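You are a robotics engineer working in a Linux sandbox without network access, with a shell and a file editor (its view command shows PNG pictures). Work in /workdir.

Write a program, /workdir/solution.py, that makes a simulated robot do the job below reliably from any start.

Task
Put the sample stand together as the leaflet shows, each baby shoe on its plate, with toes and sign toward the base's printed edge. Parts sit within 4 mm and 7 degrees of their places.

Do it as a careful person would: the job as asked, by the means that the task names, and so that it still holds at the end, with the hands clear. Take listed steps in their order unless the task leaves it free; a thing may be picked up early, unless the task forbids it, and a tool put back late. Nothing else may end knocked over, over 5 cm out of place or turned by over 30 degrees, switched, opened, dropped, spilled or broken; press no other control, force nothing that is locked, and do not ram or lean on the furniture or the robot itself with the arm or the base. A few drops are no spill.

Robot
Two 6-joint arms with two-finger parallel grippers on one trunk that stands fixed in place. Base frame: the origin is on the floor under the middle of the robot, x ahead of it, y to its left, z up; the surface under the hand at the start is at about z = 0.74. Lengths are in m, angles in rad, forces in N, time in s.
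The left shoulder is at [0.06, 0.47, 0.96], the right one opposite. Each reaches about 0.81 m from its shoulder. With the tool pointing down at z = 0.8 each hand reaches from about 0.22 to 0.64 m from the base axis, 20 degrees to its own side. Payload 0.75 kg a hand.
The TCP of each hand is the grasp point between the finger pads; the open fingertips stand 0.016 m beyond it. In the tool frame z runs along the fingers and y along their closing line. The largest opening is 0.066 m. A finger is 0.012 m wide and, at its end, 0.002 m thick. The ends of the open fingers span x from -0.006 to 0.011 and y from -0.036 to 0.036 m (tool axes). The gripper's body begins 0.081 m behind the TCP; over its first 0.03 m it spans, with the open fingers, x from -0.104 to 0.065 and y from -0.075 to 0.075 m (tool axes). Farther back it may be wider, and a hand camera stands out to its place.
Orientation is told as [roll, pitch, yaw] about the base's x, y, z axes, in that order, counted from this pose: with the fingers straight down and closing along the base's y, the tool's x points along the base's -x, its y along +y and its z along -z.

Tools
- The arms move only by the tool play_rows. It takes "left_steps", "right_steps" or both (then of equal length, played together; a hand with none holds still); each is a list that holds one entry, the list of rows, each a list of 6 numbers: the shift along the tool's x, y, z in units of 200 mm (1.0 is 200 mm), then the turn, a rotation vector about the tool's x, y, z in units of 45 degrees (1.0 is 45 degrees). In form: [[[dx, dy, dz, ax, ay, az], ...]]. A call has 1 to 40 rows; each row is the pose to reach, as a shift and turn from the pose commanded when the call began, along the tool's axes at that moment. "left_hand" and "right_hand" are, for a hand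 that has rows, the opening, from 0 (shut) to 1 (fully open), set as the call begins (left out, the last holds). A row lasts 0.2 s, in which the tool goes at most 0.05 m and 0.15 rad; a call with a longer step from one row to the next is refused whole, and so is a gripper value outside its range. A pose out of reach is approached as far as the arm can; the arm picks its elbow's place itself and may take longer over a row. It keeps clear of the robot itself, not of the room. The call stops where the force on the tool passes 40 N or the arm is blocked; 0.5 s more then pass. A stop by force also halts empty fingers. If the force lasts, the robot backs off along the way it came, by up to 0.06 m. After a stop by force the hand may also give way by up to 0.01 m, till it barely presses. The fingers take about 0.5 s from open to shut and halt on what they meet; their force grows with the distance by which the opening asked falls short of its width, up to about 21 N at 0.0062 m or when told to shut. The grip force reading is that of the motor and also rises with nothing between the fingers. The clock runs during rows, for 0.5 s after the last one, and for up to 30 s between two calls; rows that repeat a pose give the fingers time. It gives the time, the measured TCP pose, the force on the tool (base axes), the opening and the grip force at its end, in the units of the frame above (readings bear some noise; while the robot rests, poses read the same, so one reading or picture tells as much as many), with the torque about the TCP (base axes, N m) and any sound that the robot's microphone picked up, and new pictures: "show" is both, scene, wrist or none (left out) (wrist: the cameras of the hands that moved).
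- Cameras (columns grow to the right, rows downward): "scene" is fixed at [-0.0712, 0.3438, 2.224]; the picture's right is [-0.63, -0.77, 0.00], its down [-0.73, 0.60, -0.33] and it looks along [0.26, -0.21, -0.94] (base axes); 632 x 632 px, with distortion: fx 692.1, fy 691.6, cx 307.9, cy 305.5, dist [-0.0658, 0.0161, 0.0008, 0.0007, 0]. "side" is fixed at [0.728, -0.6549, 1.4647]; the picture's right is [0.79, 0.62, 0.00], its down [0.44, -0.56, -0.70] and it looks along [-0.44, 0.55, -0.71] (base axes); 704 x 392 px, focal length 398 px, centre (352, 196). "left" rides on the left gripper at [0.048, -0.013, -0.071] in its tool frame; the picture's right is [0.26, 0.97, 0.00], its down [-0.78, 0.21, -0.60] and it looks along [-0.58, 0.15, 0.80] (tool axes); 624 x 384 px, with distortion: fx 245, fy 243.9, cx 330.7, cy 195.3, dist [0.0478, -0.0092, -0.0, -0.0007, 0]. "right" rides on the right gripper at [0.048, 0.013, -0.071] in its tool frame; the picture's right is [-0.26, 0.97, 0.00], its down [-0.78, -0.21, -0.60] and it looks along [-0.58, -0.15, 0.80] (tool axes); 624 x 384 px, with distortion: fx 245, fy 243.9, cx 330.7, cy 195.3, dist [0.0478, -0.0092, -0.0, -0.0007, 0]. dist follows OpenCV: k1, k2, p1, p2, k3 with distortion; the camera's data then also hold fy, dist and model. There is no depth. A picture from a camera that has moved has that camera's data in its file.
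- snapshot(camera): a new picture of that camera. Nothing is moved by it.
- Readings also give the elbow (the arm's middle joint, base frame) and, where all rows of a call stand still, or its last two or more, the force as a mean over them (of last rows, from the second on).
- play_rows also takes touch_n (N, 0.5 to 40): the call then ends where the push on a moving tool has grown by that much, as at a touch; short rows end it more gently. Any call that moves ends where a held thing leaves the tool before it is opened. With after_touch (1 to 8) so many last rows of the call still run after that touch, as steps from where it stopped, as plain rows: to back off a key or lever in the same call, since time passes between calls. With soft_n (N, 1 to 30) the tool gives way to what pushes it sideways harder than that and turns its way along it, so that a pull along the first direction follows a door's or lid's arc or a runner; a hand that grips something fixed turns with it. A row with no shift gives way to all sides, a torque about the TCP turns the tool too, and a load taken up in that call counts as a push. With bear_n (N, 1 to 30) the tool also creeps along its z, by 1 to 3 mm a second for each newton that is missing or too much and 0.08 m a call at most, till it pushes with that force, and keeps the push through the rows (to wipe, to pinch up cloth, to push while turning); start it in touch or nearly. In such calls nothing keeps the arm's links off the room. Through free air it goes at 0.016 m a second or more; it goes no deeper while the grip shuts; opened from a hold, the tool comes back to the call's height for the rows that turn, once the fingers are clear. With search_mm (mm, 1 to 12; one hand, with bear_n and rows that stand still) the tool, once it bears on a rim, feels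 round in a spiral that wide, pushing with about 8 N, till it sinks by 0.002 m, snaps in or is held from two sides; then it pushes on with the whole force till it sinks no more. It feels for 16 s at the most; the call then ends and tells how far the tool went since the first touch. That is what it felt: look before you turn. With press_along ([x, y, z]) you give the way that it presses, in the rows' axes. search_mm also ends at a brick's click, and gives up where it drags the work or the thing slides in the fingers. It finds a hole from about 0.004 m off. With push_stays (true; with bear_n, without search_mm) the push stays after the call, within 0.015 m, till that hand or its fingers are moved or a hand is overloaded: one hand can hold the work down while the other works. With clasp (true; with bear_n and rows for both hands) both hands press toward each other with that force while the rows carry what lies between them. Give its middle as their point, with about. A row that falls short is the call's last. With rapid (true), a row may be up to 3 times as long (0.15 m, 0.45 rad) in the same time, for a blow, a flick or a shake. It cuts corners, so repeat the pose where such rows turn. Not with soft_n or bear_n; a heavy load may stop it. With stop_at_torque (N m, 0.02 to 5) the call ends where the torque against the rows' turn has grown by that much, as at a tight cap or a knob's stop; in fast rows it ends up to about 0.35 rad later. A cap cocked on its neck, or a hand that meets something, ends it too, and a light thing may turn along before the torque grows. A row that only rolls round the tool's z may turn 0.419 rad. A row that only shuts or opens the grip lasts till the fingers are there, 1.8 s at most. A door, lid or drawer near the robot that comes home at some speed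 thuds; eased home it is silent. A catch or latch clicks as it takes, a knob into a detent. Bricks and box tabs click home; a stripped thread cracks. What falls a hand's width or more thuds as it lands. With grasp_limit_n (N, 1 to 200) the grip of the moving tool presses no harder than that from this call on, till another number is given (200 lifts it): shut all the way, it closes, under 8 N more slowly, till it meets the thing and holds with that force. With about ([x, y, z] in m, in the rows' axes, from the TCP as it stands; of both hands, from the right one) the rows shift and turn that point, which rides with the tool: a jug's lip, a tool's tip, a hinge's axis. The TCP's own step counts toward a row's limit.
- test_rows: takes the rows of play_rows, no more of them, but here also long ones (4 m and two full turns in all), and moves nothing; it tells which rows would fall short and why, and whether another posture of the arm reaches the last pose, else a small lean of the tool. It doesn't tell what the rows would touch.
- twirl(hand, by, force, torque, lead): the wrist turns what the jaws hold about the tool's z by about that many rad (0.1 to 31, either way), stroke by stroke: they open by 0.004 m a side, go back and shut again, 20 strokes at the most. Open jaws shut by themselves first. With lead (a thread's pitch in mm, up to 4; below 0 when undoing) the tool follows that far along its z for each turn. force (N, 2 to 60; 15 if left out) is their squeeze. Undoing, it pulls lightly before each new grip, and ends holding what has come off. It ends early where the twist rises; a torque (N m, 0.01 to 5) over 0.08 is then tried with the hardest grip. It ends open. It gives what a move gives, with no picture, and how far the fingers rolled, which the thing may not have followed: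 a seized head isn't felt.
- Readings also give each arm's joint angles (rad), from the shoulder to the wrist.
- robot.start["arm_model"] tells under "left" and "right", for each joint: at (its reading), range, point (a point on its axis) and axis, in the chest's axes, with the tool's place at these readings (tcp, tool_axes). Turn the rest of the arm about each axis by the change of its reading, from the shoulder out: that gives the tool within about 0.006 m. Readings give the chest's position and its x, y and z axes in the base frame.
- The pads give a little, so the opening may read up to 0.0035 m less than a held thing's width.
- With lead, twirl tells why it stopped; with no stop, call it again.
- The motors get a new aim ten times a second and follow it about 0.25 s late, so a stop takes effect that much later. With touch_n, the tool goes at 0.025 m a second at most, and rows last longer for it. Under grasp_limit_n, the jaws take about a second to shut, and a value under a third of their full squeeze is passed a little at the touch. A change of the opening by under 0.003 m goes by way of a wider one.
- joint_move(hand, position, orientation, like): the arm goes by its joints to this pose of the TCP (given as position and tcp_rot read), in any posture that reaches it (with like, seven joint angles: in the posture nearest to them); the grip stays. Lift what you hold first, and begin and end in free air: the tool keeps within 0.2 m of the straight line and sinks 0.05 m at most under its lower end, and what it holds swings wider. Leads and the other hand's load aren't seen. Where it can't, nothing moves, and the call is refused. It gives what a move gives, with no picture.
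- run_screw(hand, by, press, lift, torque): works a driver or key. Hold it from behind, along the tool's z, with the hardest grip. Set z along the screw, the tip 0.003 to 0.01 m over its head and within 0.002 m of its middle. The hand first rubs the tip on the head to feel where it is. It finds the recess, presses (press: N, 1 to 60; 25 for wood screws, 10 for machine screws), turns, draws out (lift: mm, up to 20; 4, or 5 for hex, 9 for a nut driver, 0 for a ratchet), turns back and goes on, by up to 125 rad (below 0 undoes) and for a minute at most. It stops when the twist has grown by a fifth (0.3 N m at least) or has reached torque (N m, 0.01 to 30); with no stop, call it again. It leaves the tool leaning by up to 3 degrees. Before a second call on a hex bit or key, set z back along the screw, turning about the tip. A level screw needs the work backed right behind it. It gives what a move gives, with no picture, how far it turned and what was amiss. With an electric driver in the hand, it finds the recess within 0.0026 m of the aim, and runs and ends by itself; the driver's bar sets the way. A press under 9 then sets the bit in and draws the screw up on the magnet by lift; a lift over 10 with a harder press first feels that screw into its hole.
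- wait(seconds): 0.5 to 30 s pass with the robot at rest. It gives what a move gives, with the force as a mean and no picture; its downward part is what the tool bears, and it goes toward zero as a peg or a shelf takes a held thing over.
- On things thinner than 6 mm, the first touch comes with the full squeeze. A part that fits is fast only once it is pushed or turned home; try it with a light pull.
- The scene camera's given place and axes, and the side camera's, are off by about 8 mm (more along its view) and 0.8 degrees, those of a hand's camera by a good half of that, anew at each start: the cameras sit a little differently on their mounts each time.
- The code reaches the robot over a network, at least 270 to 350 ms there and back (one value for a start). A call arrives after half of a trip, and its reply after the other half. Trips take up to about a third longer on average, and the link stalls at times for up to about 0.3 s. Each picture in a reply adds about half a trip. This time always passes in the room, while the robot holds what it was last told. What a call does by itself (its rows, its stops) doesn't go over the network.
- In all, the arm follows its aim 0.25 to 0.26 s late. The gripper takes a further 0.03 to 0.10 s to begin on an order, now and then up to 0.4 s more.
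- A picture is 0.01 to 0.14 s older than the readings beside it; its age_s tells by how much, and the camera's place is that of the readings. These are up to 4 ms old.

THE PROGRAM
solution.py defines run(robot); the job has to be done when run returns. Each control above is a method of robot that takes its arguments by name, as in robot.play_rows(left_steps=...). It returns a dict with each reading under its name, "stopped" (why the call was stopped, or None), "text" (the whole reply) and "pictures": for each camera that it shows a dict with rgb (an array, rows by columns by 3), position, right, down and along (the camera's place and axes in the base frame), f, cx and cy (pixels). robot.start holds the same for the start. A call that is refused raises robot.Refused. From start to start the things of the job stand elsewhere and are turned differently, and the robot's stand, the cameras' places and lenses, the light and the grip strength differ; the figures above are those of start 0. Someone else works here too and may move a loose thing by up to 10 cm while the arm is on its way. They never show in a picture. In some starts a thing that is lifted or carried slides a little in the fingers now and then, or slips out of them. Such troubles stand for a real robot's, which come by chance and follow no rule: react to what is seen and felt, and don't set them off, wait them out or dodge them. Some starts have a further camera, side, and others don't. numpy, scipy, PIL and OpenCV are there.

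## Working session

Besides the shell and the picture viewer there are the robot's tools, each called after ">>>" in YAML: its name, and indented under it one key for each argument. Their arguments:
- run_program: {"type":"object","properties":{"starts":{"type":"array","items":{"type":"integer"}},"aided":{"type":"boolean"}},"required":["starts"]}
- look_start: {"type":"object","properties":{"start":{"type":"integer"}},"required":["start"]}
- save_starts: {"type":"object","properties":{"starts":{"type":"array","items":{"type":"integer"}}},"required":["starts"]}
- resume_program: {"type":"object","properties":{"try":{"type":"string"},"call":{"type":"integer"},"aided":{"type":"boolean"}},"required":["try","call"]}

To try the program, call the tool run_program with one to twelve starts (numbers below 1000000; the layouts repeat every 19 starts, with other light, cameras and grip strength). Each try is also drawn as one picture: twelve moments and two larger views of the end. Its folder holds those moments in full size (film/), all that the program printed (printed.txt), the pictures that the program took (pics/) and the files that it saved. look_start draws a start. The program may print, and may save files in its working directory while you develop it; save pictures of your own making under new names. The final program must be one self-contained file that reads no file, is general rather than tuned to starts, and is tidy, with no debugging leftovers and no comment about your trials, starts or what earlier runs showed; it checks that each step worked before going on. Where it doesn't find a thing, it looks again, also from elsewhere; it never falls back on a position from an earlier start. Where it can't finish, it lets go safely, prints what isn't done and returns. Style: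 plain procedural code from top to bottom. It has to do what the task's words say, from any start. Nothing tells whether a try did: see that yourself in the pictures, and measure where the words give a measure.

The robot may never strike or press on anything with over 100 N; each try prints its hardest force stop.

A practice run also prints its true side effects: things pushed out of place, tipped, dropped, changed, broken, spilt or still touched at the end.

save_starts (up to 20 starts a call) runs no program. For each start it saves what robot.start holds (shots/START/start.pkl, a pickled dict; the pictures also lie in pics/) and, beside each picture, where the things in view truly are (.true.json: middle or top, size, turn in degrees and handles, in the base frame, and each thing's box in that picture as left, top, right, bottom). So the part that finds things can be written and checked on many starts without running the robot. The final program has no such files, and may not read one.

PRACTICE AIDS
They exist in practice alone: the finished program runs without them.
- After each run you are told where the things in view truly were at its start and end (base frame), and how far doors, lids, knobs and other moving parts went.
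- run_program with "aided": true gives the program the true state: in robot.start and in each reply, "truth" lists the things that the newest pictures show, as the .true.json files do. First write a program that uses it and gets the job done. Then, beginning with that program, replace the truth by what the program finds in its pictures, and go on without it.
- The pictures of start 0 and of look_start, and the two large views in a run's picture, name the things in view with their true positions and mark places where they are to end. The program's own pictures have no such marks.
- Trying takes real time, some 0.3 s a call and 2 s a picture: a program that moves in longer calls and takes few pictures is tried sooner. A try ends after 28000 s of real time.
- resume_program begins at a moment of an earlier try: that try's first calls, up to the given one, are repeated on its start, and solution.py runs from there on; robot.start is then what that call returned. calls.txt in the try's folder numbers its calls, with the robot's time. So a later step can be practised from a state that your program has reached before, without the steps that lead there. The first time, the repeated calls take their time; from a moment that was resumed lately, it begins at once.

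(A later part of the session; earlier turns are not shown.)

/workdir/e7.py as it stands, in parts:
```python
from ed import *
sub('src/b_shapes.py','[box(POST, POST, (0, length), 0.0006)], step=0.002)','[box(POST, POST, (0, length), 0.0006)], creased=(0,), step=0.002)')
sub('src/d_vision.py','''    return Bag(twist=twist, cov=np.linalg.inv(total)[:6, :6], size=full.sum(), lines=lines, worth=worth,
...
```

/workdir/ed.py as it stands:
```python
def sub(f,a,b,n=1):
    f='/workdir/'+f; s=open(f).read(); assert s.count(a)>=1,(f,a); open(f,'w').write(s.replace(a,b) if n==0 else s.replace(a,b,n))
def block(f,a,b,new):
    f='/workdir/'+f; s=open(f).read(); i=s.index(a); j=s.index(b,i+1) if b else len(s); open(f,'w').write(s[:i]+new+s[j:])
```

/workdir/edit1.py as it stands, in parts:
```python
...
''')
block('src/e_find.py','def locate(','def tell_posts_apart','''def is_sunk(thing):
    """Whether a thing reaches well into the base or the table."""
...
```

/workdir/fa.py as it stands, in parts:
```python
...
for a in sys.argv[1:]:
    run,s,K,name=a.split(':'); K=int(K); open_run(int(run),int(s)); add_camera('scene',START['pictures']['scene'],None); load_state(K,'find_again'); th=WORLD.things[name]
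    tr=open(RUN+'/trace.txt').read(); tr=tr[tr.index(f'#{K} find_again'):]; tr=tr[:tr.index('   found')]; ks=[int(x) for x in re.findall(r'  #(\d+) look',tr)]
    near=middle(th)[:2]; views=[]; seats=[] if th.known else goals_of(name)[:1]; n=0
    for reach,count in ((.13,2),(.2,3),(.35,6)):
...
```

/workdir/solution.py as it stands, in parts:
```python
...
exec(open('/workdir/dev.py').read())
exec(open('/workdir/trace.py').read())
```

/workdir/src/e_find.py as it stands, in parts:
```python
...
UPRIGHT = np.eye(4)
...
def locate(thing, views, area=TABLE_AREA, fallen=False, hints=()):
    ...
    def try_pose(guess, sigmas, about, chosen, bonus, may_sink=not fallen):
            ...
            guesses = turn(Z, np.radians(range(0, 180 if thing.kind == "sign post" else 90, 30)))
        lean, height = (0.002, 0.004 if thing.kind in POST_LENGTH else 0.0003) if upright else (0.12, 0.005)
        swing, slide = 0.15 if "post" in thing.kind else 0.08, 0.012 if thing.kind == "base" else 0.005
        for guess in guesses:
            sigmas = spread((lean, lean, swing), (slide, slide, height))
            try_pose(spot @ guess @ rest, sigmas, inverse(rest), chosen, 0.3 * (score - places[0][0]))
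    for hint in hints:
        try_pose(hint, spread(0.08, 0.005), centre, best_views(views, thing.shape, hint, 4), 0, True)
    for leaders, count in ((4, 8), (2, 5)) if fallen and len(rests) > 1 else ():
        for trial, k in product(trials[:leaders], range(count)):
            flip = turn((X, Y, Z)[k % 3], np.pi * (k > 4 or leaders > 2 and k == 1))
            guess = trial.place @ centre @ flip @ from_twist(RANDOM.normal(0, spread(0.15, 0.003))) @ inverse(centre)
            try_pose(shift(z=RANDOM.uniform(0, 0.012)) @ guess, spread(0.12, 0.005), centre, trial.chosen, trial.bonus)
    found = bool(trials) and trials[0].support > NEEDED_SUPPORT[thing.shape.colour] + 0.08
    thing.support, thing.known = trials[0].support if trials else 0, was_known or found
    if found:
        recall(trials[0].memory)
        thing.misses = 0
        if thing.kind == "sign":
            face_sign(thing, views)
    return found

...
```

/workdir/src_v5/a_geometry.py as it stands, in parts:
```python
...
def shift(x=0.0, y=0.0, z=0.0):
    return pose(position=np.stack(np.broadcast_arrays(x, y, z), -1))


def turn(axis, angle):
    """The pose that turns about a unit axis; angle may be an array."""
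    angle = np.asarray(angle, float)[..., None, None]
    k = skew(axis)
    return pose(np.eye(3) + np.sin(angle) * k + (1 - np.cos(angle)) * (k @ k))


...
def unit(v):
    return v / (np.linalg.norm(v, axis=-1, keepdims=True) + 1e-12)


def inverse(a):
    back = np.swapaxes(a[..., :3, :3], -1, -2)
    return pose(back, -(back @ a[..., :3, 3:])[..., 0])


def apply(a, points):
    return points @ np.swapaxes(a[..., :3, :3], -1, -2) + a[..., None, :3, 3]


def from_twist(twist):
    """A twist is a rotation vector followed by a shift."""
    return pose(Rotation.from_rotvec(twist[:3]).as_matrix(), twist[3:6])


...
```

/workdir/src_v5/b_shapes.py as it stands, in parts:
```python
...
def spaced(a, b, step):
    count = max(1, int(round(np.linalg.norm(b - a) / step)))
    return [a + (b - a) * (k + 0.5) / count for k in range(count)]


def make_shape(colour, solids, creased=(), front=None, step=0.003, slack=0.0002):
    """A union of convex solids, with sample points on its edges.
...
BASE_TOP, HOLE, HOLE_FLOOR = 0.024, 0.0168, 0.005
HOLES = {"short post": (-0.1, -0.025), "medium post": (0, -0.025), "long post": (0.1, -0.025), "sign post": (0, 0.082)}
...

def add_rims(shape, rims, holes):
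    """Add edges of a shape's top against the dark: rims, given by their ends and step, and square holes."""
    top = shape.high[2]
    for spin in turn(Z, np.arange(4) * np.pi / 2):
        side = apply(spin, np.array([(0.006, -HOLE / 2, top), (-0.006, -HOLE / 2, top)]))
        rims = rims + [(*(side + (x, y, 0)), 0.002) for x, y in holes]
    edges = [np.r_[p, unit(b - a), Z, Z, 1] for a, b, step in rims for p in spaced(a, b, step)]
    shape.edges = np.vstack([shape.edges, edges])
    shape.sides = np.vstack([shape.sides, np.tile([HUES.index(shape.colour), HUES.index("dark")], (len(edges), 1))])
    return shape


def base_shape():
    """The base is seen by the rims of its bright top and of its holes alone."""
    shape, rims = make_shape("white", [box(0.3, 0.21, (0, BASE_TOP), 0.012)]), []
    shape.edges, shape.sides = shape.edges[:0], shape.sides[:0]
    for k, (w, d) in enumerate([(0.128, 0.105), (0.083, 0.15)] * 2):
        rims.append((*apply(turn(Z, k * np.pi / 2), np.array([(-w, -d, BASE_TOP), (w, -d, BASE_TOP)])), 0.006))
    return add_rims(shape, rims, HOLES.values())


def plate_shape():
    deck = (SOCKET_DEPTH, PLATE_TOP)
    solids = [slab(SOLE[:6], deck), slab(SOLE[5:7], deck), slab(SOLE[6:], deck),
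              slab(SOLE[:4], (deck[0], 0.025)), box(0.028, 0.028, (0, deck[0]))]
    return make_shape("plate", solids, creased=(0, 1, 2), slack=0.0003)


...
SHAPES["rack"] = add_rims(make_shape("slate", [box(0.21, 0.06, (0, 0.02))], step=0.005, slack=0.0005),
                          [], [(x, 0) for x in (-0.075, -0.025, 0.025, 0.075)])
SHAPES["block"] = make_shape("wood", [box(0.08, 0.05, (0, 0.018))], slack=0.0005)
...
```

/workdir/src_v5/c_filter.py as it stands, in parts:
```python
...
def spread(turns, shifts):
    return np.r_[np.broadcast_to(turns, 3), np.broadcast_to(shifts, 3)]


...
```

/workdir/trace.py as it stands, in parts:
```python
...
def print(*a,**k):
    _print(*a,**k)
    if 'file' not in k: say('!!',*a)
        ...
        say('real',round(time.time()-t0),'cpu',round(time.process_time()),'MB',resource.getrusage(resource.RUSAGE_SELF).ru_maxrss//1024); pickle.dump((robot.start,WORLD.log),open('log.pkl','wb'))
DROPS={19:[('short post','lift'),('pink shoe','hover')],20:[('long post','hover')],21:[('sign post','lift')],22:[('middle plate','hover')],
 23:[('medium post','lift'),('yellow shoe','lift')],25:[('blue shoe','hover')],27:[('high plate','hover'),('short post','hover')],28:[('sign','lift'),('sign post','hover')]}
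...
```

```bash
cd /workdir; python3 - <<'EOF'
from ed import *
block('src/b_shapes.py','def add_rims','    shape.edges = np.vstack([shape.edges, edges])','''def add_rims(shape, rims, mouths):
    """Add edges of a shape against the dark: rims, given by their ends, step and face, and the mouths of square holes."""
    for side in (mouths[:, None] @ turn(Z, np.arange(4) * np.pi / 2)).reshape(-1, 4, 4):
        rims = rims + [(*apply(side, np.array([(0.006, -HOLE / 2, 0), (-0.006, -HOLE / 2, 0)])), 0.002, side[:3, 2])]
    edges = [np.r_[p, unit(b - a), face, face, 1] for a, b, step, face in rims for p in spaced(a, b, step)]
''')
sub('src/b_shapes.py','''(w, -d, BASE_TOP)])), 0.006))
    return add_rims(shape, rims, HOLES.values())''','''(w, -d, BASE_TOP)])), 0.006, Z))
    return add_rims(shape, rims, np.array([shift(*spot, BASE_TOP) for spot in HOLES.values()]))''')
sub('src/b_shapes.py','[], [(x, 0) for x in (-0.075, -0.025, 0.025, 0.075)])','[], shift(np.array([-0.075, -0.025, 0.025, 0.075]), 0, 0.02))')
sub('src/b_shapes.py','''    return make_shape("plate", solids, creased=(0, 1, 2), slack=0.0003)''','''    return add_rims(make_shape("plate", solids, creased=(0, 1, 2), slack=0.0003), [], turn(X, [np.pi]))''')
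block('src/e_find.py','    for leaders, count in','    found = bool(trials)','''    flips = np.array([turn(axis, np.pi) for axis in (X, Y, Z, Y)] + [UPRIGHT] * 4)
    for leaders in (4, 2) if fallen and len(rests) > 1 else ():
        for trial, flip in product(trials[:leaders], flips):
            guess = trial.place @ centre @ flip @ from_twist(RANDOM.normal(0, spread(0.15, 0.003))) @ inverse(centre)
            try_pose(shift(z=RANDOM.uniform(0, 0.012)) @ guess, spread(0.12, 0.005), centre, trial.chosen, trial.bonus)
''')
sub('fa.py',"th=WORLD.things[name]\n","th=WORLD.things[name]\n    for arm in WORLD.arms.values(): arm.watched=False\n")
EOF
python3 fa.py "22:22:214:middle plate" "22:20:210:low plate" "22:20:210:low plate" "22:20:210:low plate" "22:19:210:low plate" "22:25:192:middle plate" "22:23:237:low plate" "21:15:174:low plate" "21:17:179:low plate" "20:7:171:low plate"
```

```text
22:22:214:middle plate 2 True 0.60 tilt 168 (array([ 6.2, -3.7,  0.2]), -1, 169) False 5s
22:22:214:middle plate 5 True 0.61 tilt 168 (array([ 6.8, -3.1,  1. ]), -1, 169) False 8s
22:22:214:middle plate 11 True 0.67 tilt 168 (array([ 5.9, -2.4,  2.4]), -1, 169) False 9s
22:20:210:low plate 2 True 0.59 tilt 15 (array([-2.9, -0.8,  1.9]), -1, 14) False 5s
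22:20:210:low plate 2 True 0.59 tilt 14 (array([-2.9, -1. ,  2. ]), 0, 14) False 4s
22:20:210:low plate 2 True 0.59 tilt 15 (array([-3.1, -0.9,  2. ]), 0, 14) False 4s
22:19:210:low plate 2 True 0.68 tilt 1 (array([ 4.3, -0. ,  1. ]), 0, 0) False 4s
22:25:192:middle plate 2 True 0.64 tilt 2 (array([ 2.6, -3.1,  0.4]), -1, 0) False 4s
22:23:237:low plate 2 True 0.64 tilt 1 (array([6.1, 0.3, 0.7]), 0, 0) False 4s
21:15:174:low plate 2 True 0.71 tilt 2 (array([-3. ,  4.3,  0.3]), 1, 0) False 3s
21:17:179:low plate 2 True 0.64 tilt 0 (array([10. , -4.9,  0.5]), 0, 0) False 4s
20:7:171:low plate 2 True 0.59 tilt 0 (array([-0.5,  0.1,  0.5]), 0, 0) False 4s
```

```bash
cd /workdir; sed -n 1,32p src/a_geometry.py; cp solution.py solution_dev.py; cat > build.py <<'EOF'
import glob
parts=[open(f).read().strip('\n') for f in sorted(glob.glob('/workdir/src/[a-z]_*.py'))]
open('/workdir/solution.py','w').write('\n\n\n'.join(parts)+'\n')
EOF
python3 -c "
exec(open('/workdir/solution_dev.py').read()); print('ok')"
```

```text
"""Put the sample stand together: posts, sign post, plates, baby shoes and sign.

One Kalman filter holds the errors of the arms and the cameras and the pose of every
thing. Things are found by their colour and measured by fitting their outlines to the
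pictures. Each part is picked, passed on if one hand can't do it all, lined up under the
hand's camera, set in gently and checked.
"""
from itertools import product

import cv2
import numpy as np
from scipy.interpolate import CubicSpline
from scipy.optimize import linear_sum_assignment
from scipy.sparse.csgraph import dijkstra
from scipy.spatial import ConvexHull
from scipy.spatial.transform import Rotation

TABLE = 0.74
SIDES = ("left", "right")
X, Y, Z = np.eye(3)
RANDOM = np.random.default_rng(1)


class Bag:
    """A record of named values."""

    def __init__(self, **values):
        vars(self).update(values)


# ---------------------------------------------------------------- poses

ok
```

>>> run_program:
  starts: [19,20,21,22,25,27,28]
  aided: true

```text
start 19: the program ran to its end; ended at 1476 s after 479 calls; force stops 0; side effects: none; picture: runs/023_start19/film.png
truly, at the start (base frame, m): stand base middle [0.457, 0.142, 0.752], turned -100.0 degrees; short post middle [0.396, 0.504, 0.767], turned -14.0 degrees; shoe plate middle [0.298, 0.606, 0.752], turned -144.0 degrees; yellow baby shoe middle [0.348, -0.195, 0.773], turned -107.0 degrees; medium post middle [0.495, 0.392, 0.787], turned -87.0 degrees; shoe plate middle [0.288, 0.455, 0.752], turned 99.0 degrees; pink baby shoe middle [0.338, -0.377, 0.773], turned 91.0 degrees; long post middle [0.489, 0.492, 0.802], turned -87.0 degrees; shoe plate middle [0.319, 0.364, 0.752], turned -88.0 degrees; light blue baby shoe middle [0.301, -0.084, 0.773], turned -78.0 degrees; sign post middle [0.467, 0.349, 0.831], turned -179.0 degrees; purple sign middle [0.491, -0.133, 0.781], turned -107.0 degrees; shoe strap middle [0.355, -0.197, 0.79], turned to -0.0 degrees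 (shut 0.0, open 110.0); shoe strap middle [0.309, -0.083, 0.79], turned to -0.0 degrees (shut 0.0, open 110.0); shoe strap middle [0.331, -0.377, 0.79], turned to -0.0 degrees (shut 0.0, open 110.0); sign block middle [0.491, -0.133, 0.749], turned -107.0 degrees
truly, at the end (base frame, m): stand base middle [0.457, 0.142, 0.752], turned -100.0 degrees; short post middle [0.45, 0.245, 0.773], turned -10.0 degrees; shoe plate middle [0.452, 0.245, 0.799], turned 81.0 degrees; yellow baby shoe middle [0.455, 0.245, 0.839], turned 80.0 degrees; medium post middle [0.433, 0.147, 0.788], turned -100.0 degrees; shoe plate middle [0.415, 0.048, 0.859], turned 80.0 degrees; pink baby shoe middle [0.437, 0.146, 0.869], turned 80.0 degrees; long post middle [0.414, 0.048, 0.803], turned 81.0 degrees; shoe plate middle [0.434, 0.147, 0.829], turned 80.0 degrees; light blue baby shoe middle [0.419, 0.048, 0.899], turned 80.0 degrees; sign post middle [0.538, 0.128, 0.837], turned 80.0 degrees; purple sign middle [0.538, 0.127, 0.951], turned -100.0 degrees; post rack middle [0.49, 0.467, 0.75], turned -87.0 degrees; shoe strap middle [0.448, 0.247, 0.856], turned to -0.0 degrees (shut 0.0, open 110.0)
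truly, parts that move: shoe strap turns from 0 (shut) to 110 (open) degrees: -0 at the start, -0 to -0 on the way, -0 at the end; shoe strap turns from 0 (shut) to 110 (open) degrees: -0 at the start, -0 to -0 on the way, -0 at the end; shoe strap turns from 0 (shut) to 110 (open) degrees: -0 at the start, -0 to -0 on the way, -0 at the end; shoe strap turns from 0 (shut) to 110 (open) degrees: -0 at the start, -0 to -0 on the way, -0 at the end; shoe strap turns from 0 (shut) to 110 (open) degrees: -0 at the start, -0 to -0 on the way, -0 at the end; shoe strap turns from 0 (shut) to 110 (open) degrees: -0 at the start, -0 to -0 on the way, -0 at the end; shoe strap turns from 0 (shut) to 110 (open) degrees: -0 at the start, -0 to -0 on the way, -0 at the end; shoe strap turns from 0 (shut) to 110 (open) degrees: -0 at the start, -0 to -0 on the way, -0 at the end
the short post is no longer in the left hand
the left hand was stopped: stopped in row 10 (left hand): the held thing left the tool; the commanded pose is now the measured one
the pink shoe is no longer in the left hand
the stand is put together

start 20: the program ran to its end; ended at 1243 s after 429 calls; force stops 0; side effects: none; picture: runs/023_start20/film.png
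truly, at the start (base frame, m): stand base middle [0.339, 0.204, 0.752], turned -93.0 degrees; short post middle [0.504, 0.296, 0.767], turned 8.0 degrees; shoe plate middle [0.282, 0.609, 0.752], turned -74.0 degrees; yellow baby shoe middle [0.359, -0.108, 0.773], turned 55.0 degrees; medium post middle [0.582, 0.39, 0.787], turned -84.0 degrees; shoe plate middle [0.317, 0.507, 0.752], turned -94.0 degrees; pink baby shoe middle [0.374, -0.323, 0.773], turned 95.0 degrees; long post middle [0.571, 0.489, 0.802], turned -84.0 degrees; shoe plate middle [0.39, 0.409, 0.752], turned -89.0 degrees; light blue baby shoe middle [0.54, 0.054, 0.773], turned 1.0 degrees; sign post middle [0.422, 0.722, 0.831], turned -135.0 degrees; purple sign middle [0.519, -0.102, 0.781], turned -123.0 degrees; shoe strap middle [0.353, -0.104, 0.79], turned to -0.0 degrees (shut 0.0, open 110.0); shoe strap middle [0.54, 0.061, 0.79], turned to -0.0 degrees (shut 0.0, open 110.0); shoe strap middle [0.366, -0.324, 0.79], turned to -0.0 degrees (shut 0.0, open 110.0); sign block middle [0.519, -0.102, 0.749], turned -123.0 degrees
truly, at the end (base frame, m): stand base middle [0.339, 0.203, 0.752], turned -93.0 degrees; short post middle [0.32, 0.305, 0.773], turned -93.0 degrees; shoe plate middle [0.315, 0.205, 0.829], turned 86.0 degrees; yellow baby shoe middle [0.325, 0.306, 0.839], turned 87.0 degrees; medium post middle [0.314, 0.205, 0.788], turned 87.0 degrees; shoe plate middle [0.321, 0.305, 0.799], turned 88.0 degrees; pink baby shoe middle [0.319, 0.204, 0.869], turned 86.0 degrees; long post middle [0.309, 0.105, 0.803], turned 87.0 degrees; shoe plate middle [0.309, 0.105, 0.859], turned 88.0 degrees; light blue baby shoe middle [0.312, 0.106, 0.899], turned 87.0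 degrees; sign post middle [0.421, 0.199, 0.837], turned 87.0 degrees; purple sign middle [0.421, 0.199, 0.951], turned -93.0 degrees; shoe strap middle [0.317, 0.306, 0.856], turned to -0.0 degrees (shut 0.0, open 110.0); shoe strap middle [0.311, 0.205, 0.886], turned to -0.0 degrees (shut 0.0, open 110.0); post rack middle [0.572, 0.464, 0.75], turned -83.0 degrees
truly, parts that move: shoe strap turns from 0 (shut) to 110 (open) degrees: -0 at the start, -0 to -0 on the way, -0 at the end; shoe strap turns from 0 (shut) to 110 (open) degrees: -0 at the start, -0 to -0 on the way, -0 at the end; shoe strap turns from 0 (shut) to 110 (open) degrees: -0 at the start, -0 to -0 on the way, -0 at the end; shoe strap turns from 0 (shut) to 110 (open) degrees: -0 at the start, -0 to -0 on the way, -0 at the end; shoe strap turns from 0 (shut) to 110 (open) degrees: -0 at the start, -0 to -0 on the way, -0 at the end; shoe strap turns from 0 (shut) to 110 (open) degrees: -0 at the start, -0 to -0 on the way, -0 at the end; shoe strap turns from 0 (shut) to 110 (open) degrees: 0 at the start, 0 to 0 on the way, 0 at the end; shoe strap turns from 0 (shut) to 110 (open) degrees: -0 at the start, -0 to -0 on the way, -0 at the end
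the long post is no longer in the left hand
the stand is put together

start 21: the program ran to its end; ended at 1423 s after 466 calls; force stops 0; side effects: none; picture: runs/023_start21/film.png
truly, at the start (base frame, m): stand base middle [0.359, 0.325, 0.752], turned -107.0 degrees; short post middle [0.424, 0.58, 0.767], turned -148.0 degrees; shoe plate middle [0.408, 0.854, 0.752], turned 90.0 degrees; yellow baby shoe middle [0.598, 0.17, 0.773], turned 1.0 degrees; medium post middle [0.577, 0.607, 0.787], turned -79.0 degrees; shoe plate middle [0.258, 0.713, 0.752], turned -13.0 degrees; pink baby shoe middle [0.294, -0.159, 0.773], turned -61.0 degrees; long post middle [0.558, 0.705, 0.802], turned -79.0 degrees; shoe plate middle [0.263, 0.561, 0.752], turned -90.0 degrees; light blue baby shoe middle [0.345, -0.026, 0.773], turned -106.0 degrees; sign post middle [0.628, 0.482, 0.831], turned 1.0 degrees; purple sign middle [0.506, 0.009, 0.781], turned -87.0 degrees; shoe strap middle [0.352, -0.029, 0.79], turned to -0.0 degrees (shut 0.0, open 110.0); shoe strap middle [0.301, -0.156, 0.79], turned to -0.0 degrees (shut 0.0, open 110.0); shoe strap middle [0.598, 0.177, 0.79], turned to -0.0 degrees (shut 0.0, open 110.0); sign block middle [0.506, 0.009, 0.749], turned -87.0 degrees
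truly, at the end (base frame, m): stand base middle [0.359, 0.325, 0.752], turned -107.0 degrees; short post middle [0.364, 0.428, 0.773], turned -16.0 degrees; shoe plate middle [0.365, 0.428, 0.799], turned 74.0 degrees; yellow baby shoe middle [0.369, 0.427, 0.839], turned 73.0 degrees; medium post middle [0.335, 0.332, 0.788], turned 163.0 degrees; shoe plate middle [0.336, 0.332, 0.829], turned 73.0 degrees; pink baby shoe middle [0.34, 0.331, 0.869], turned 72.0 degrees; long post middle [0.306, 0.236, 0.803], turned 163.0 degrees; shoe plate middle [0.307, 0.237, 0.859], turned 73.0 degrees; light blue baby shoe middle [0.31, 0.236, 0.9], turned 72.0 degrees; sign post middle [0.437, 0.301, 0.837], turned -107.0 degrees; purple sign middle [0.437, 0.3, 0.951], turned -107.0 degrees; shoe strap middle [0.362, 0.43, 0.856], turned to -0.0 degrees (shut 0.0, open 110.0); shoe strap middle [0.333, 0.334, 0.886], turned to -0.0 degrees (shut 0.0, open 110.0); shoe strap middle [0.303, 0.239, 0.916], turned to -0.0 degrees (shut 0.0, open 110.0)
truly, parts that move: shoe strap turns from 0 (shut) to 110 (open) degrees: -0 at the start, -0 to -0 on the way, -0 at the end; shoe strap turns from 0 (shut) to 110 (open) degrees: -0 at the start, -0 to -0 on the way, -0 at the end; shoe strap turns from 0 (shut) to 110 (open) degrees: -0 at the start, -0 to -0 on the way, -0 at the end; shoe strap turns from 0 (shut) to 110 (open) degrees: -0 at the start, -0 to -0 on the way, -0 at the end; shoe strap turns from 0 (shut) to 110 (open) degrees: -0 at the start, -0 to -0 on the way, -0 at the end; shoe strap turns from 0 (shut) to 110 (open) degrees: -0 at the start, -0 to -0 on the way, -0 at the end; shoe strap turns from 0 (shut) to 110 (open) degrees: -0 at the start,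 -0 to -0 on the way, -0 at the end; shoe strap turns from 0 (shut) to 110 (open) degrees: -0 at the start, -0 to -0 on the way, -0 at the end
the sign post isn't seen in the left hand
the sign post isn't seen where it was
the middle plate isn't seen where it was
the stand is put together

start 22: the program ran to its end; ended at 1285 s after 427 calls; force stops 0; side effects: none; picture: runs/023_start22/film.png
truly, at the start (base frame, m): stand base middle [0.481, 0.245, 0.752], turned -86.0 degrees; short post middle [0.623, 0.32, 0.767], turned 108.0 degrees; shoe plate middle [0.488, 0.705, 0.752], turned -3.0 degrees; yellow baby shoe middle [0.406, -0.088, 0.773], turned -83.0 degrees; medium post middle [0.599, 0.496, 0.787], turned -86.0 degrees; shoe plate middle [0.427, 0.574, 0.752], turned -87.0 degrees; pink baby shoe middle [0.459, -0.224, 0.773], turned 159.0 degrees; long post middle [0.593, 0.596, 0.802], turned -86.0 degrees; shoe plate middle [0.457, 0.463, 0.752], turned -85.0 degrees; light blue baby shoe middle [0.362, 0.02, 0.773], turned -83.0 degrees; sign post middle [0.759, 0.423, 0.831], turned -13.0 degrees; purple sign middle [0.584, -0.085, 0.781], turned -106.0 degrees; shoe strap middle [0.413, -0.088, 0.79], turned to -0.0 degrees (shut 0.0, open 110.0); shoe strap middle [0.456, -0.231, 0.79], turned to -0.0 degrees (shut 0.0, open 110.0); shoe strap middle [0.369, 0.021, 0.79], turned to -0.0 degrees (shut 0.0, open 110.0); sign block middle [0.584, -0.085, 0.749], turned -106.0 degrees
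truly, at the end (base frame, m): stand base middle [0.481, 0.245, 0.752], turned -86.0 degrees; short post middle [0.449, 0.343, 0.773], turned 4.0 degrees; shoe plate middle [0.464, 0.144, 0.859], turned 94.0 degrees; yellow baby shoe middle [0.454, 0.344, 0.839], turned 94.0 degrees; medium post middle [0.456, 0.244, 0.788], turned 94.0 degrees; shoe plate middle [0.451, 0.344, 0.799], turned 94.0 degrees; pink baby shoe middle [0.461, 0.246, 0.869], turned 94.0 degrees; long post middle [0.463, 0.144, 0.803], turned 94.0 degrees; shoe plate middle [0.457, 0.245, 0.829], turned 95.0 degrees; light blue baby shoe middle [0.467, 0.145, 0.899], turned 94.0 degrees; sign post middle [0.563, 0.251, 0.837], turned -86.0 degrees; purple sign middle [0.563, 0.25, 0.951], turned -86.0 degrees; shoe strap middle [0.447, 0.344, 0.856], turned to -0.0 degrees (shut 0.0, open 110.0); shoe strap middle [0.453, 0.246, 0.886], turned to -0.0 degrees (shut 0.0, open 110.0)
truly, parts that move: shoe strap turns from 0 (shut) to 110 (open) degrees: -0 at the start, -0 to -0 on the way, -0 at the end; shoe strap turns from 0 (shut) to 110 (open) degrees: -0 at the start, -0 to -0 on the way, -0 at the end; shoe strap turns from 0 (shut) to 110 (open) degrees: -0 at the start, -0 to -0 on the way, -0 at the end; shoe strap turns from 0 (shut) to 110 (open) degrees: -0 at the start, -0 to -0 on the way, -0 at the end; shoe strap turns from 0 (shut) to 110 (open) degrees: -0 at the start, -0 to -0 on the way, -0 at the end; shoe strap turns from 0 (shut) to 110 (open) degrees: -0 at the start, -0 to -0 on the way, -0 at the end; shoe strap turns from 0 (shut) to 110 (open) degrees: -0 at the start, -0 to -0 on the way, -0 at the end; shoe strap turns from 0 (shut) to 110 (open) degrees: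 -0 at the start, -0 to -0 on the way, -0 at the end
the middle plate is no longer in the left hand
the stand is put together

start 25: the program ran to its end; ended at 1273 s after 422 calls; force stops 0; side effects: none; picture: runs/023_start25/film.png
truly, at the start (base frame, m): stand base middle [0.439, 0.109, 0.752], turned -2.0 degrees; short post middle [0.42, 0.512, 0.767], turned 58.0 degrees; shoe plate middle [0.272, 0.633, 0.752], turned -10.0 degrees; yellow baby shoe middle [0.301, -0.178, 0.773], turned -83.0 degrees; medium post middle [0.649, 0.341, 0.787], turned -59.0 degrees; shoe plate middle [0.269, 0.452, 0.752], turned -98.0 degrees; pink baby shoe middle [0.344, -0.307, 0.773], turned -72.0 degrees; long post middle [0.597, 0.426, 0.802], turned -59.0 degrees; shoe plate middle [0.27, 0.278, 0.752], turned 85.0 degrees; light blue baby shoe middle [0.294, -0.07, 0.773], turned -81.0 degrees; sign post middle [0.505, 0.606, 0.831], turned 101.0 degrees; purple sign middle [0.511, -0.161, 0.781], turned -109.0 degrees; shoe strap middle [0.351, -0.305, 0.79], turned to -0.0 degrees (shut 0.0, open 110.0); shoe strap middle [0.309, -0.177, 0.79], turned to -0.0 degrees (shut 0.0, open 110.0); shoe strap middle [0.302, -0.069, 0.79], turned to -0.0 degrees (shut 0.0, open 110.0); sign block middle [0.511, -0.161, 0.749], turned -109.0 degrees
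truly, at the end (base frame, m): stand base middle [0.439, 0.109, 0.752], turned -2.0 degrees; short post middle [0.339, 0.088, 0.773], turned 178.0 degrees; shoe plate middle [0.338, 0.088, 0.799], turned 178.0 degrees; yellow baby shoe middle [0.338, 0.092, 0.839], turned 178.0 degrees; medium post middle [0.439, 0.084, 0.788], turned -91.0 degrees; shoe plate middle [0.538, 0.082, 0.859], turned 178.0 degrees; pink baby shoe middle [0.438, 0.089, 0.869], turned 179.0 degrees; long post middle [0.539, 0.081, 0.803], turned -92.0 degrees; shoe plate middle [0.438, 0.085, 0.829], turned 180.0 degrees; light blue baby shoe middle [0.539, 0.085, 0.9], turned 179.0 degrees; sign post middle [0.442, 0.191, 0.837], turned -2.0 degrees; purple sign middle [0.443, 0.191, 0.951], turned -1.0 degrees
truly, parts that move: shoe strap turns from 0 (shut) to 110 (open) degrees: -0 at the start, -0 to -0 on the way, -0 at the end; shoe strap turns from 0 (shut) to 110 (open) degrees: -0 at the start, -0 to 0.1 on the way, 0.1 at the end; shoe strap turns from 0 (shut) to 110 (open) degrees: -0 at the start, -0 to -0 on the way, -0 at the end; shoe strap turns from 0 (shut) to 110 (open) degrees: -0 at the start, -0 to -0 on the way, -0 at the end; shoe strap turns from 0 (shut) to 110 (open) degrees: 0.1 at the start, 0.1 to 0.1 on the way, 0.1 at the end; shoe strap turns from 0 (shut) to 110 (open) degrees: 0.1 at the start, 0.1 to 0.1 on the way, 0.1 at the end; shoe strap turns from 0 (shut) to 110 (open) degrees: 0 at the start, 0 to 0 on the way, 0 at the end; shoe strap turns from 0 (shut) to 110 (open) degrees: 0 at the start, 0 to 0 on the way, 0 at the end
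the blue shoe is no longer in the left hand
the stand is put together

start 27: the program ran to its end; ended at 1531 s after 490 calls; force stops 0; side effects: none; picture: runs/023_start27/film.png
truly, at the start (base frame, m): stand base middle [0.49, 0.189, 0.752], turned -13.0 degrees; short post middle [0.788, 0.308, 0.767], turned -57.0 degrees; shoe plate middle [0.463, 0.686, 0.752], turned 121.0 degrees; yellow baby shoe middle [0.402, -0.125, 0.773], turned -90.0 degrees; medium post middle [0.595, 0.445, 0.787], turned -90.0 degrees; shoe plate middle [0.459, 0.549, 0.752], turned -112.0 degrees; pink baby shoe middle [0.467, -0.244, 0.773], turned -79.0 degrees; long post middle [0.595, 0.545, 0.802], turned -90.0 degrees; shoe plate middle [0.435, 0.4, 0.752], turned -77.0 degrees; light blue baby shoe middle [0.441, 0.0, 0.773], turned -85.0 degrees; sign post middle [0.763, 0.42, 0.831], turned -6.0 degrees; purple sign middle [0.631, -0.092, 0.781], turned -76.0 degrees; shoe strap middle [0.449, 0.001, 0.79], turned to -0.0 degrees (shut 0.0, open 110.0); shoe strap middle [0.41, -0.125, 0.79], turned to -0.0 degrees (shut 0.0, open 110.0); shoe strap middle [0.475, -0.242, 0.79], turned to -0.0 degrees (shut 0.0, open 110.0); sign block middle [0.631, -0.092, 0.749], turned -76.0 degrees
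truly, at the end (base frame, m): stand base middle [0.49, 0.189, 0.752], turned -13.0 degrees; short post middle [0.388, 0.188, 0.773], turned 167.0 degrees; shoe plate middle [0.582, 0.143, 0.859], turned 166.0 degrees; yellow baby shoe middle [0.389, 0.191, 0.839], turned 167.0 degrees; medium post middle [0.485, 0.165, 0.788], turned -103.0 degrees; shoe plate middle [0.485, 0.165, 0.829], turned 167.0 degrees; pink baby shoe middle [0.486, 0.168, 0.869], turned 167.0 degrees; long post middle [0.582, 0.142, 0.803], turned -104.0 degrees; shoe plate middle [0.387, 0.188, 0.799], turned 166.0 degrees; light blue baby shoe middle [0.583, 0.146, 0.899], turned 167.0 degrees; sign post middle [0.509, 0.269, 0.837], turned -13.0 degrees; purple sign middle [0.51, 0.269, 0.951], turned -13.0 degrees
truly, parts that move: shoe strap turns from 0 (shut) to 110 (open) degrees: -0 at the start, -0 to -0 on the way, -0 at the end; shoe strap turns from 0 (shut) to 110 (open) degrees: -0 at the start, -0 to -0 on the way, -0 at the end; shoe strap turns from 0 (shut) to 110 (open) degrees: -0 at the start, -0 to -0 on the way, -0 at the end; shoe strap turns from 0 (shut) to 110 (open) degrees: -0 at the start, -0 to -0 on the way, -0 at the end; shoe strap turns from 0 (shut) to 110 (open) degrees: -0 at the start, -0 to -0 on the way, -0 at the end; shoe strap turns from 0 (shut) to 110 (open) degrees: -0 at the start, -0 to -0 on the way, -0 at the end; shoe strap turns from 0 (shut) to 110 (open) degrees: -0 at the start, -0 to -0 on the way, -0 at the end; shoe strap turns from 0 (shut) to 110 (open) degrees: -0 at the start, -0 to -0 on the way, -0 at the end
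the short post is no longer in the left hand
the middle plate isn't seen where it was
the left hand was stopped: stopped in row 10 (left hand): the held thing left the tool; the commanded pose is now the measured one
the high plate is no longer in the left hand
the stand is put together

start 28: the program ran to its end; ended at 1509 s after 472 calls; force stops 0; side effects: none; picture: runs/023_start28/film.png
truly, at the start (base frame, m): stand base middle [0.462, 0.238, 0.752], turned -94.0 degrees; short post middle [0.464, 0.625, 0.767], turned -83.0 degrees; shoe plate middle [0.383, 0.771, 0.752], turned 121.0 degrees; yellow baby shoe middle [0.389, -0.09, 0.773], turned -102.0 degrees; medium post middle [0.61, 0.504, 0.787], turned -91.0 degrees; shoe plate middle [0.739, 0.57, 0.752], turned -16.0 degrees; pink baby shoe middle [0.478, -0.257, 0.773], turned 136.0 degrees; long post middle [0.611, 0.604, 0.802], turned -91.0 degrees; shoe plate middle [0.424, 0.475, 0.752], turned -82.0 degrees; light blue baby shoe middle [0.383, 0.022, 0.773], turned -84.0 degrees; sign post middle [0.41, 0.558, 0.831], turned -143.0 degrees; purple sign middle [0.55, -0.047, 0.781], turned -116.0 degrees; shoe strap middle [0.397, -0.092, 0.79], turned to -0.0 degrees (shut 0.0, open 110.0); shoe strap middle [0.391, 0.023, 0.79], turned to -0.0 degrees (shut 0.0, open 110.0); shoe strap middle [0.472, -0.262, 0.79], turned to -0.0 degrees (shut 0.0, open 110.0); sign block middle [0.55, -0.047, 0.749], turned -116.0 degrees
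truly, at the end (base frame, m): stand base middle [0.462, 0.238, 0.752], turned -94.0 degrees; short post middle [0.445, 0.339, 0.773], turned -94.0 degrees; shoe plate middle [0.446, 0.34, 0.799], turned 87.0 degrees; yellow baby shoe middle [0.449, 0.34, 0.839], turned 87.0 degrees; medium post middle [0.438, 0.24, 0.788], turned 86.0 degrees; shoe plate middle [0.432, 0.14, 0.859], turned 86.0 degrees; pink baby shoe middle [0.442, 0.239, 0.869], turned 86.0 degrees; long post middle [0.431, 0.14, 0.803], turned 86.0 degrees; shoe plate middle [0.439, 0.24, 0.829], turned 86.0 degrees; light blue baby shoe middle [0.435, 0.14, 0.899], turned 86.0 degrees; sign post middle [0.544, 0.232, 0.837], turned -94.0 degrees; purple sign middle [0.545, 0.231, 0.951], turned 86.0 degrees; shoe strap middle [0.442, 0.34, 0.856], turned to -0.0 degrees (shut 0.0, open 110.0); shoe strap middle [0.435, 0.24, 0.886], turned to -0.0 degrees (shut 0.0, open 110.0)
truly, parts that move: shoe strap turns from 0 (shut) to 110 (open) degrees: -0 at the start, -0 to -0 on the way, -0 at the end; shoe strap turns from 0 (shut) to 110 (open) degrees: -0 at the start, -0 to -0 on the way, -0 at the end; shoe strap turns from 0 (shut) to 110 (open) degrees: -0 at the start, -0 to -0 on the way, -0 at the end; shoe strap turns from 0 (shut) to 110 (open) degrees: -0 at the start, -0 to -0 on the way, -0 at the end; shoe strap turns from 0 (shut) to 110 (open) degrees: -0 at the start, -0 to -0 on the way, -0 at the end; shoe strap turns from 0 (shut) to 110 (open) degrees: -0 at the start, -0 to -0 on the way, -0 at the end; shoe strap turns from 0 (shut) to 110 (open) degrees: -0 at the start, -0 to -0 on the way, -0 at the end; shoe strap turns from 0 (shut) to 110 (open) degrees: -0 at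 the start, -0 to -0 on the way, -0 at the end
the sign post is no longer in the left hand
the sign is no longer in the right hand
the stand is put together
```

```bash
cd /workdir; python3 sm.py 23; grep -n -A14 "FORCED DROP sign lift" runs/023_start28/trace.txt | cut -c1-200; sed -n '/pick left hand sign post/,+32p' runs/023_start21/trace.txt | head -50| cut -c1-170
```

```text
===== 19 real 1566 cpu 201 MB 390
#36  found 
45 !! FORCED DROP short post lift
45 !! the short post is no longer in the left hand
53    found True 0.74 (5,-0,-0)y0t0
 #154 conf MOVED[ 1.5 0.3 1. -1.2 6.1 0.1] w36.0 | sign p T81/9 (2,3,0)y0t0
 #259 hold MOVED[-5.2 0.1 0.2 -0.1 11.4 -2.8] w50.6 | high p T40/1,T86/10 (-2,1,-0)y-2t11 | base T75/1,- (0,-2,-0)y-1t0
#286 put right hand blue shoe [300.4 -54.7 740. ]
#329 put right hand yellow shoe [300.4 -54.7 740. ]
#371 put right hand pink shoe [300.4 -54.7 740. ]
 #386 hold MOVED[ 0.3 0.6 0.3 -0.8 -3.4 -27.8] w37.3 | pink s T66/7 (-5,7,5)y-1t0 | middle - (-1,1,-0)y-1t0 [base F8/2]
386 !! the left hand was stopped: stopped in row 10 (left hand): the held thing left the tool; the commanded pose is now the measured one
395    found True 0.59 (-4,2,1)y0t0
 #406 hold MOVED[-1.9 -0.3 0.4 0.3 7. -5.3] w43.0 | pink s T76/5 (0,0,2)y-1t3 | middle - (-1,1,-0)y-1t0
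406 !! FORCED DROP pink shoe hover
406 !! the pink shoe is no longer in the left hand
413    found True 0.60 (-1,-0,2)y-1t0
478 !! the stand is put together
  rounds {'short post': 7}
  end:  shoe p (-1,2,1)y1t0; yellow (-1,1,0)y0t0; pink b (-0,0,0)y0t0; light  (-1,-1,1)y0t0; purple (1,0,1)y0t0;
===== 20 real 1353 cpu 136 MB 321
#37  found 
106 !! FORCED DROP long post hover
106 !! the long post is no longer in the left hand
113    found True 0.84 (1,-1,-1)y27t90
 #122 hold MOVED[ 4.6 1.1 0.1 -1.9 8. -0.6] w15.0 | long p T89/6 (-0,-3,2)y10t90 | base T77/1 (-3,0,-0)y0t0
 #123 hold MOVED[-3.5 -0.6 -0.1 1.1 -6.3 1.9] w15.0 | long p T70/6 (0,-1,1)y-1t4 | base T83/3 (-3,0,-0)y0t0
 #141 hold MOVED[ 4.5 1.4 0.3 -2.8 8.8 0.6] w15.0 | long p T72/2,T90/3 (0,-1,-0)y0t11 | base T67/0,T78/3 (-3,0,-0)y0t0
#343 put right hand pink shoe [334.7 -14.4 740. ]
#384 pass_over right hand sign [444.2 -89.  939.2] grip (-20,0,52)p60s
428 !! the stand is put together
  rounds {'long post': 10}
  end:  yellow (-2,1,0)y0t0; pink b (0,0,0)y-1t0; light  (-2,-1,1)y0t0; purple (-0,0,1)y0t0;
===== 21 real 1489 cpu 153 MB 434
#35  found 
137 !! FORCED DROP sign post lift
 #140 hold MOVED[ 0.2 -0.2 0. -1.1 0.3 8. ] w15.2 | sign p T59/0 (1,-0,47)y-0t0 | base - (-0,0,-0)y-0t0
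 #144 hold MOVED[-1.1 3.8 -0.6 -8.4 -2. -4.8] w15.1 | sign p T38/28,T63/6 (-1,-3,40)y-1t8 | base T54/1,T81/1 (-0,0,-0)y-0t0
 #146 hold MOVED[ -0.3 15.1 0.4 -21.7 -0.6 6.4] w15.1 | sign p T36/4,T47/10 (-1,-12,35)y-1t19 | base T60/0,T84/0 (-0,0,-0)y-0t0
169 !! the sign post isn't seen in the left hand
#172 put left hand sign post [368.5 537.4 740. ]
180 !! the sign post isn't seen where it was
188    found True 0.61 (1,0,-0)y-0t101
#196 put left hand sign post [444.7 527.3 740. ]
270 !! the middle plate isn't seen where it was
272    found True 0.62 (2,0,1)y0t0
#390 put right hand pink shoe [312.2  35.7 740. ]
465 !! the stand is put together
  rounds {'sign post': 6}
  end:  yellow (-0,0,0)y0t0; pink b (-0,1,0)y-1t0; light  (-1,-0,2)y-1t1; purple (1,-0,1)y0t0;
===== 22 real 1406 cpu 148 MB 296
#35  found 
211 !! FORCED DROP middle plate hover
211 !! the middle plate is no longer in the left hand
218    found True 0.70 (0,-1,1)y-0t0
#289 put right hand yellow shoe [373.9  -9.1 740. ]
#330 put right hand pink shoe [377.6  23.8 740. ]
#383 pass_over right hand sign [420.9  40.1 946.5] grip (-20,0,52)p40s
426 !! the stand is put together
  rounds {'medium post': 10}
  end:  shoe p (-1,2,1)y0t0; yellow (-1,0,0)y0t0; pink b (-2,1,0)y0t0; light  (-1,-0,1)y0t0; purple (1,0,1)y0t0;
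===== 25 real 1368 cpu 137 MB 352
#38  found 
#240 put left hand high plate [319.7 499.2 740. ]
#312 put right hand blue shoe [ 363.3 -135.3  740. ]
328 !! FORCED DROP blue shoe hover
328 !! the blue shoe is no longer in the left hand
336    found True 0.66 (-0,-2,1)y-1t1
#376 pass_over right hand sign [420.9  40.1 946.5] grip (-20,0,52)p40s
421 !! the stand is put together
  rounds {'sign post': 5, 'low plate': 5}
  end:  yellow (-0,-0,0)y0t0; pink b (-0,0,0)y1t0; light  (1,0,2)y1t1; purple (1,0,1)y1t0;
===== 27 real 1577 cpu 182 MB 543
#34  found 
#105 put left hand short post [722.2 298.6 740. ]
 #112 conf MOVED[ 0. 0.2 -12.8 5.4 -1.9 0.2] w36.0 | short T71/4 (0,-1,1)y-2t0
121 !! FORCED DROP short post hover
121 !! the short post is no longer in the left hand
128    found True 0.69 (0,1,-1)y-33t90
#135 pass_over left hand short post [409.2  32.1 949.6] grip (-0,0,16)
 #136 hold MOVED[-1.8 -0.3 0.7 1.6 -4.9 2.2] w14.9 | short T53/6 (1,-5,-1)y16t133 | base - (2,-2,-0)y-0t0
 #138 conf MOVED[ 1.3 0.6 1.2 -1.2 6.2 -2. ] w35.5 | short T84/12 (-0,0,-0)y18t133 | base T63/2 (2,-2,-0)y-0t0
232 !! the middle plate isn't seen where it was
234    found True 0.69 (0,-1,1)y1t0
241 !! the left hand was stopped: stopped in row 10 (left hand): the held thing left the tool; the commanded pose is now the measured one
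248    found True 0.64 (1,0,2)y-0t12
 #249 conf MOVED[ 0.2 0.6 -11.9 -1.8 0.4 0.8] w66.1 | middle T66/5 (1,-0,2)y-0t0
#289 put left hand high plate [447.5 531.8 740. ]
305 !! FORCED DROP high plate hover
305 !! the high plate is no longer in the left hand
312    found True 0.73 (0,-1,1)y0t0
#346 put right hand yellow shoe [425.3 -42.7 740. ]
#401 put right hand pink shoe [410.9   7.6 740. ]
#443 pass_over right hand sign [377.2  59.3 932.2] grip (-20,0,52)p40s
489 !! the stand is put together
  rounds {'middle plate': 7}
  end:  yellow (1,-0,0)y0t0; pink b (1,-1,0)y0t0; light  (0,-0,1)y0t0; purple (1,0,1)y0t0;
===== 28 real 1571 cpu 187 MB 432
#36  found 
137 !! FORCED DROP sign post hover
137 !! the sign post is no longer in the left hand
144    found True 0.67 (6,3,-4)y0t101
#152 pass_over left hand sign post [356.7  29.9 935.3] grip (0,0,135)p
#163 put right hand sign post [493.5 -23.3 740. ]
#279 put left hand high plate [391.  753.8 740. ]
#370 put right hand pink shoe [385.3  -8.  740. ]
408 !! FORCED DROP sign lift
408 !! the sign is no longer in the right hand
418    found True 0.77 (3,1,0)y-180t0
#425 pass_over right hand sign [ 476.6   33.  1054.6] grip (0,0,52)p20
471 !! the stand is put together
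  rounds {'sign post': 5}
  end:  yellow (-1,0,0)y1t0; pink b (0,0,0)y0t0; light  (-0,0,1)y0t0; purple (1,1,1)y-180t180;
237:!! FORCED DROP sign lift
238-!! the sign is no longer in the right hand
239-#410 recover
240-#411 find_again sign
241-  #412 look w36.0 | sign - -
242-  #413 look w36.0 | sign - -
243-  #414 look w36.0 | sign - -
244-  #415 look w36.0 | sign - -
245-  #416 look w36.0 | sign - -
246-  #417 look w36.0 | sign T82/0 (3,1,1)y-180t0
247-  #418 look w36.0 | sign T71/0 (3,1,0)y-180t0
248-   found True 0.77 (3,1,0)y-180t0
249-#418 pick right hand sign grip (-62,0,52)p-130s0.0
250-  #419 conf w29.9 | sign T50/1 (3,1,1)y-180t0
251-  #420 conf w29.9 | sign T51/0 (3,1,1)y-180t0
#128 pick left hand sign post grip (0,0,100)p30s0.0
  #130 conf w35.9 | sign p T75/4 (1,-0,0)y0t0
  #131 conf w35.9 | sign p T76/2 (1,-0,0)y-0t0
  #132 look w35.9 | sign p T81/1 (1,-0,0)y-0t0
  #137 hold w15.1 | sign p T79/1 (1,-0,1)y0t1 | base - (-0,0,-0)y-0t0
!! FORCED DROP sign post lift
  #140 hold MOVED[ 0.2 -0.2  0.  -1.1  0.3  8. ] w15.2 | sign p T59/0 (1,-0,47)y-0t0 | base - (-0,0,-0)y-0t0
#140 set_in left hand sign post 0
  #141 hold w15.7 | sign p T62/6 (-0,-5,45)y-0t6 | base T77/0 (-0,0,-0)y-0t0
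  #144 hold MOVED[-1.1  3.8 -0.6 -8.4 -2.  -4.8] w15.1 | sign p T38/28,T63/6 (-1,-3,40)y-1t8 | base T54/1,T81/1 (-0,0,-0)y-0t0
  #146 hold MOVED[ -0.3  15.1   0.4 -21.7  -0.6   6.4] w15.1 | sign p T36/4,T47/10 (-1,-12,35)y-1t19 | base T60/0,T84/0 (-0,0,-0)y-0t0
  #148 hold w15.1 | sign p -,- (-3,-19,22)y2t41 | base T67/0,T76/0 (-0,0,-0)y-0t0
    #154 at [-5.3  5.7  0.1 -1.  -0.1 18.2] miss [-0.6  0.9 -0.8]
    #155 at [-5.7  5.6  0.1 -0.5  0.6 17.8] miss [ 0.5 -2.9 -0.1]
    #156 at [-5.5  5.8 -0.1  1.5  0.9 14.6] miss [0.2 1.2 0.4]
    #157 at [ 0.4 -0.1 -0.1  2.4  0.5 11.3] miss [0.9 2.1 0.2]
    #158 at [ 0.2  0.3 -0.   0.3  1.6  5.9] miss [-0.9  1.2 -0.6]
    #159 at [ 0.4  0.1 -0.3  1.5  0.7 -0.3] miss [0.5 1.5 0.2]
    #160 at [ 0.1 -0.1 -0.   0.4  0.3 -3.6] miss [0.  0.3 0.3]
    #161 at [ 0.4  0.6  0.3 -2.2  3.  -7.2] miss [-2.5 -0.4  0.6]
    #162 at [  0.2   0.3  -0.4  -0.8  -0.5 -10.3] miss [ 0.8 -0.5  0.1]
    #163 at [  0.2   0.1   0.1  -0.7   1.6 -13.7] miss [-1.2 -0.1  0.4]
    #164 at [  0.1   0.1   0.1  -0.5   0.3 -16.8] miss [-0.3 -0.2  0.1]
    #165 at [  0.    0.2   0.2  -1.2   1.3 -19.6] miss [-1.4 -0.4 -0.2]
    #166 at [  0.4   0.4  -0.2  -1.4   1.7 -23.3] miss [-1.1 -0.5  0.6]
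  #169 hold w15.1 | sign p -,- (-9,-24,10)y-12t62 | base T70/0,T77/0 (-0,0,-0)y-0t0
!! the sign post isn't seen in the left hand
#171 recover
#172 put left hand sign post [368.5 537.4 740. ]
  #175 hold w15.1 | sign p - (14,25,8)y-1t68 | base - (-0,0,-0)y-0t0
  #176 hold w15.1 | sign p - (15,24,8)y-2t68 | base - (-0,0,-0)y-0t0
    #178 at [  -0.    -0.3  -10.8 -205.  -135.8   -7.4] miss [ 0.7 -0.   0.9]
  #180 conf w36.2 | sign p - (-21,36,65)y-66t101
#188 pick left hand sign post grip (0,0,100)p60s0.0
  #189 conf w36.2 | sign p T58/1 (1,0,-0)y-0t101
  #190 conf w36.2 | sign p T61/0 (2,0,-0)y-0t101
  #191 look w36.2 | sign p T64/1 (2,0,-0)y-0t101
  #196 hold w15.4 | sign p T78/3 (1,0,-0)y-0t101 | base T93/0 (-0,0,-0)y-0t0
#196 put left hand sign post [444.7 527.3 740. ]
  #197 hold w15.4 | sign p T69/1 (1,1,2)y-1t1 | base - (-0,0,-0)y-0t0
  #198 hold w15.4 | sign p T69/0 (1,0,2)y-1t1 | base T67/0 (-0,0,-0)y-0t0
    #200 at [   0.1    0.1  -22.3 -219.8  -58.    -3.7] miss [-1.2 -0.8 -2.9]
  #202 conf w36.2 | sign p T77/0 (3,-1,1)y-1t0
#202 pick left hand sign post grip (0,0,100)p30s0.0
  #203 conf w36.2 | sign p T77/5 (1,-1,0)y-1t0
  #204 conf w36.2 | sign p T76/1 (1,-0,0)y-1t0
  #205 look w36.2 | sign p T77/1 (1,-0,0)y-1t0
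  #210 hold w15.2 | sign p T75/3 (1,0,1)y-0t0 | base - (-0,0,-0)y-0t0
#210 set_in left hand sign post 0
  #211 hold w15.2 | sign p T70/0 (1,1,1)y-0t0 | base T67/0 (-0,0,-0)y-0t0
```

```bash
cd /workdir; python3 - <<'EOF'
from ed import *
sub('src/e_find.py','''    flips = np.array([turn(axis, np.pi) for axis in (X, Y, Z, Y)] + [UPRIGHT] * 4)
''','''    # A plate has nearly the same outline whichever way up it lies.
    flips = [turn(axis, np.pi) for axis in (X, Y, Z, Y) if thing.kind == "plate"] + [UPRIGHT] * 4
''')
sub('trace.py',"DROPS={19:","DROPS={} and {19:")
EOF
python3 build.py; wc solution.py; python3 -c "import solution; print('ok')"; cp -r src src_v6
```

```text
  2414  15037 118513 solution.py
ok
```

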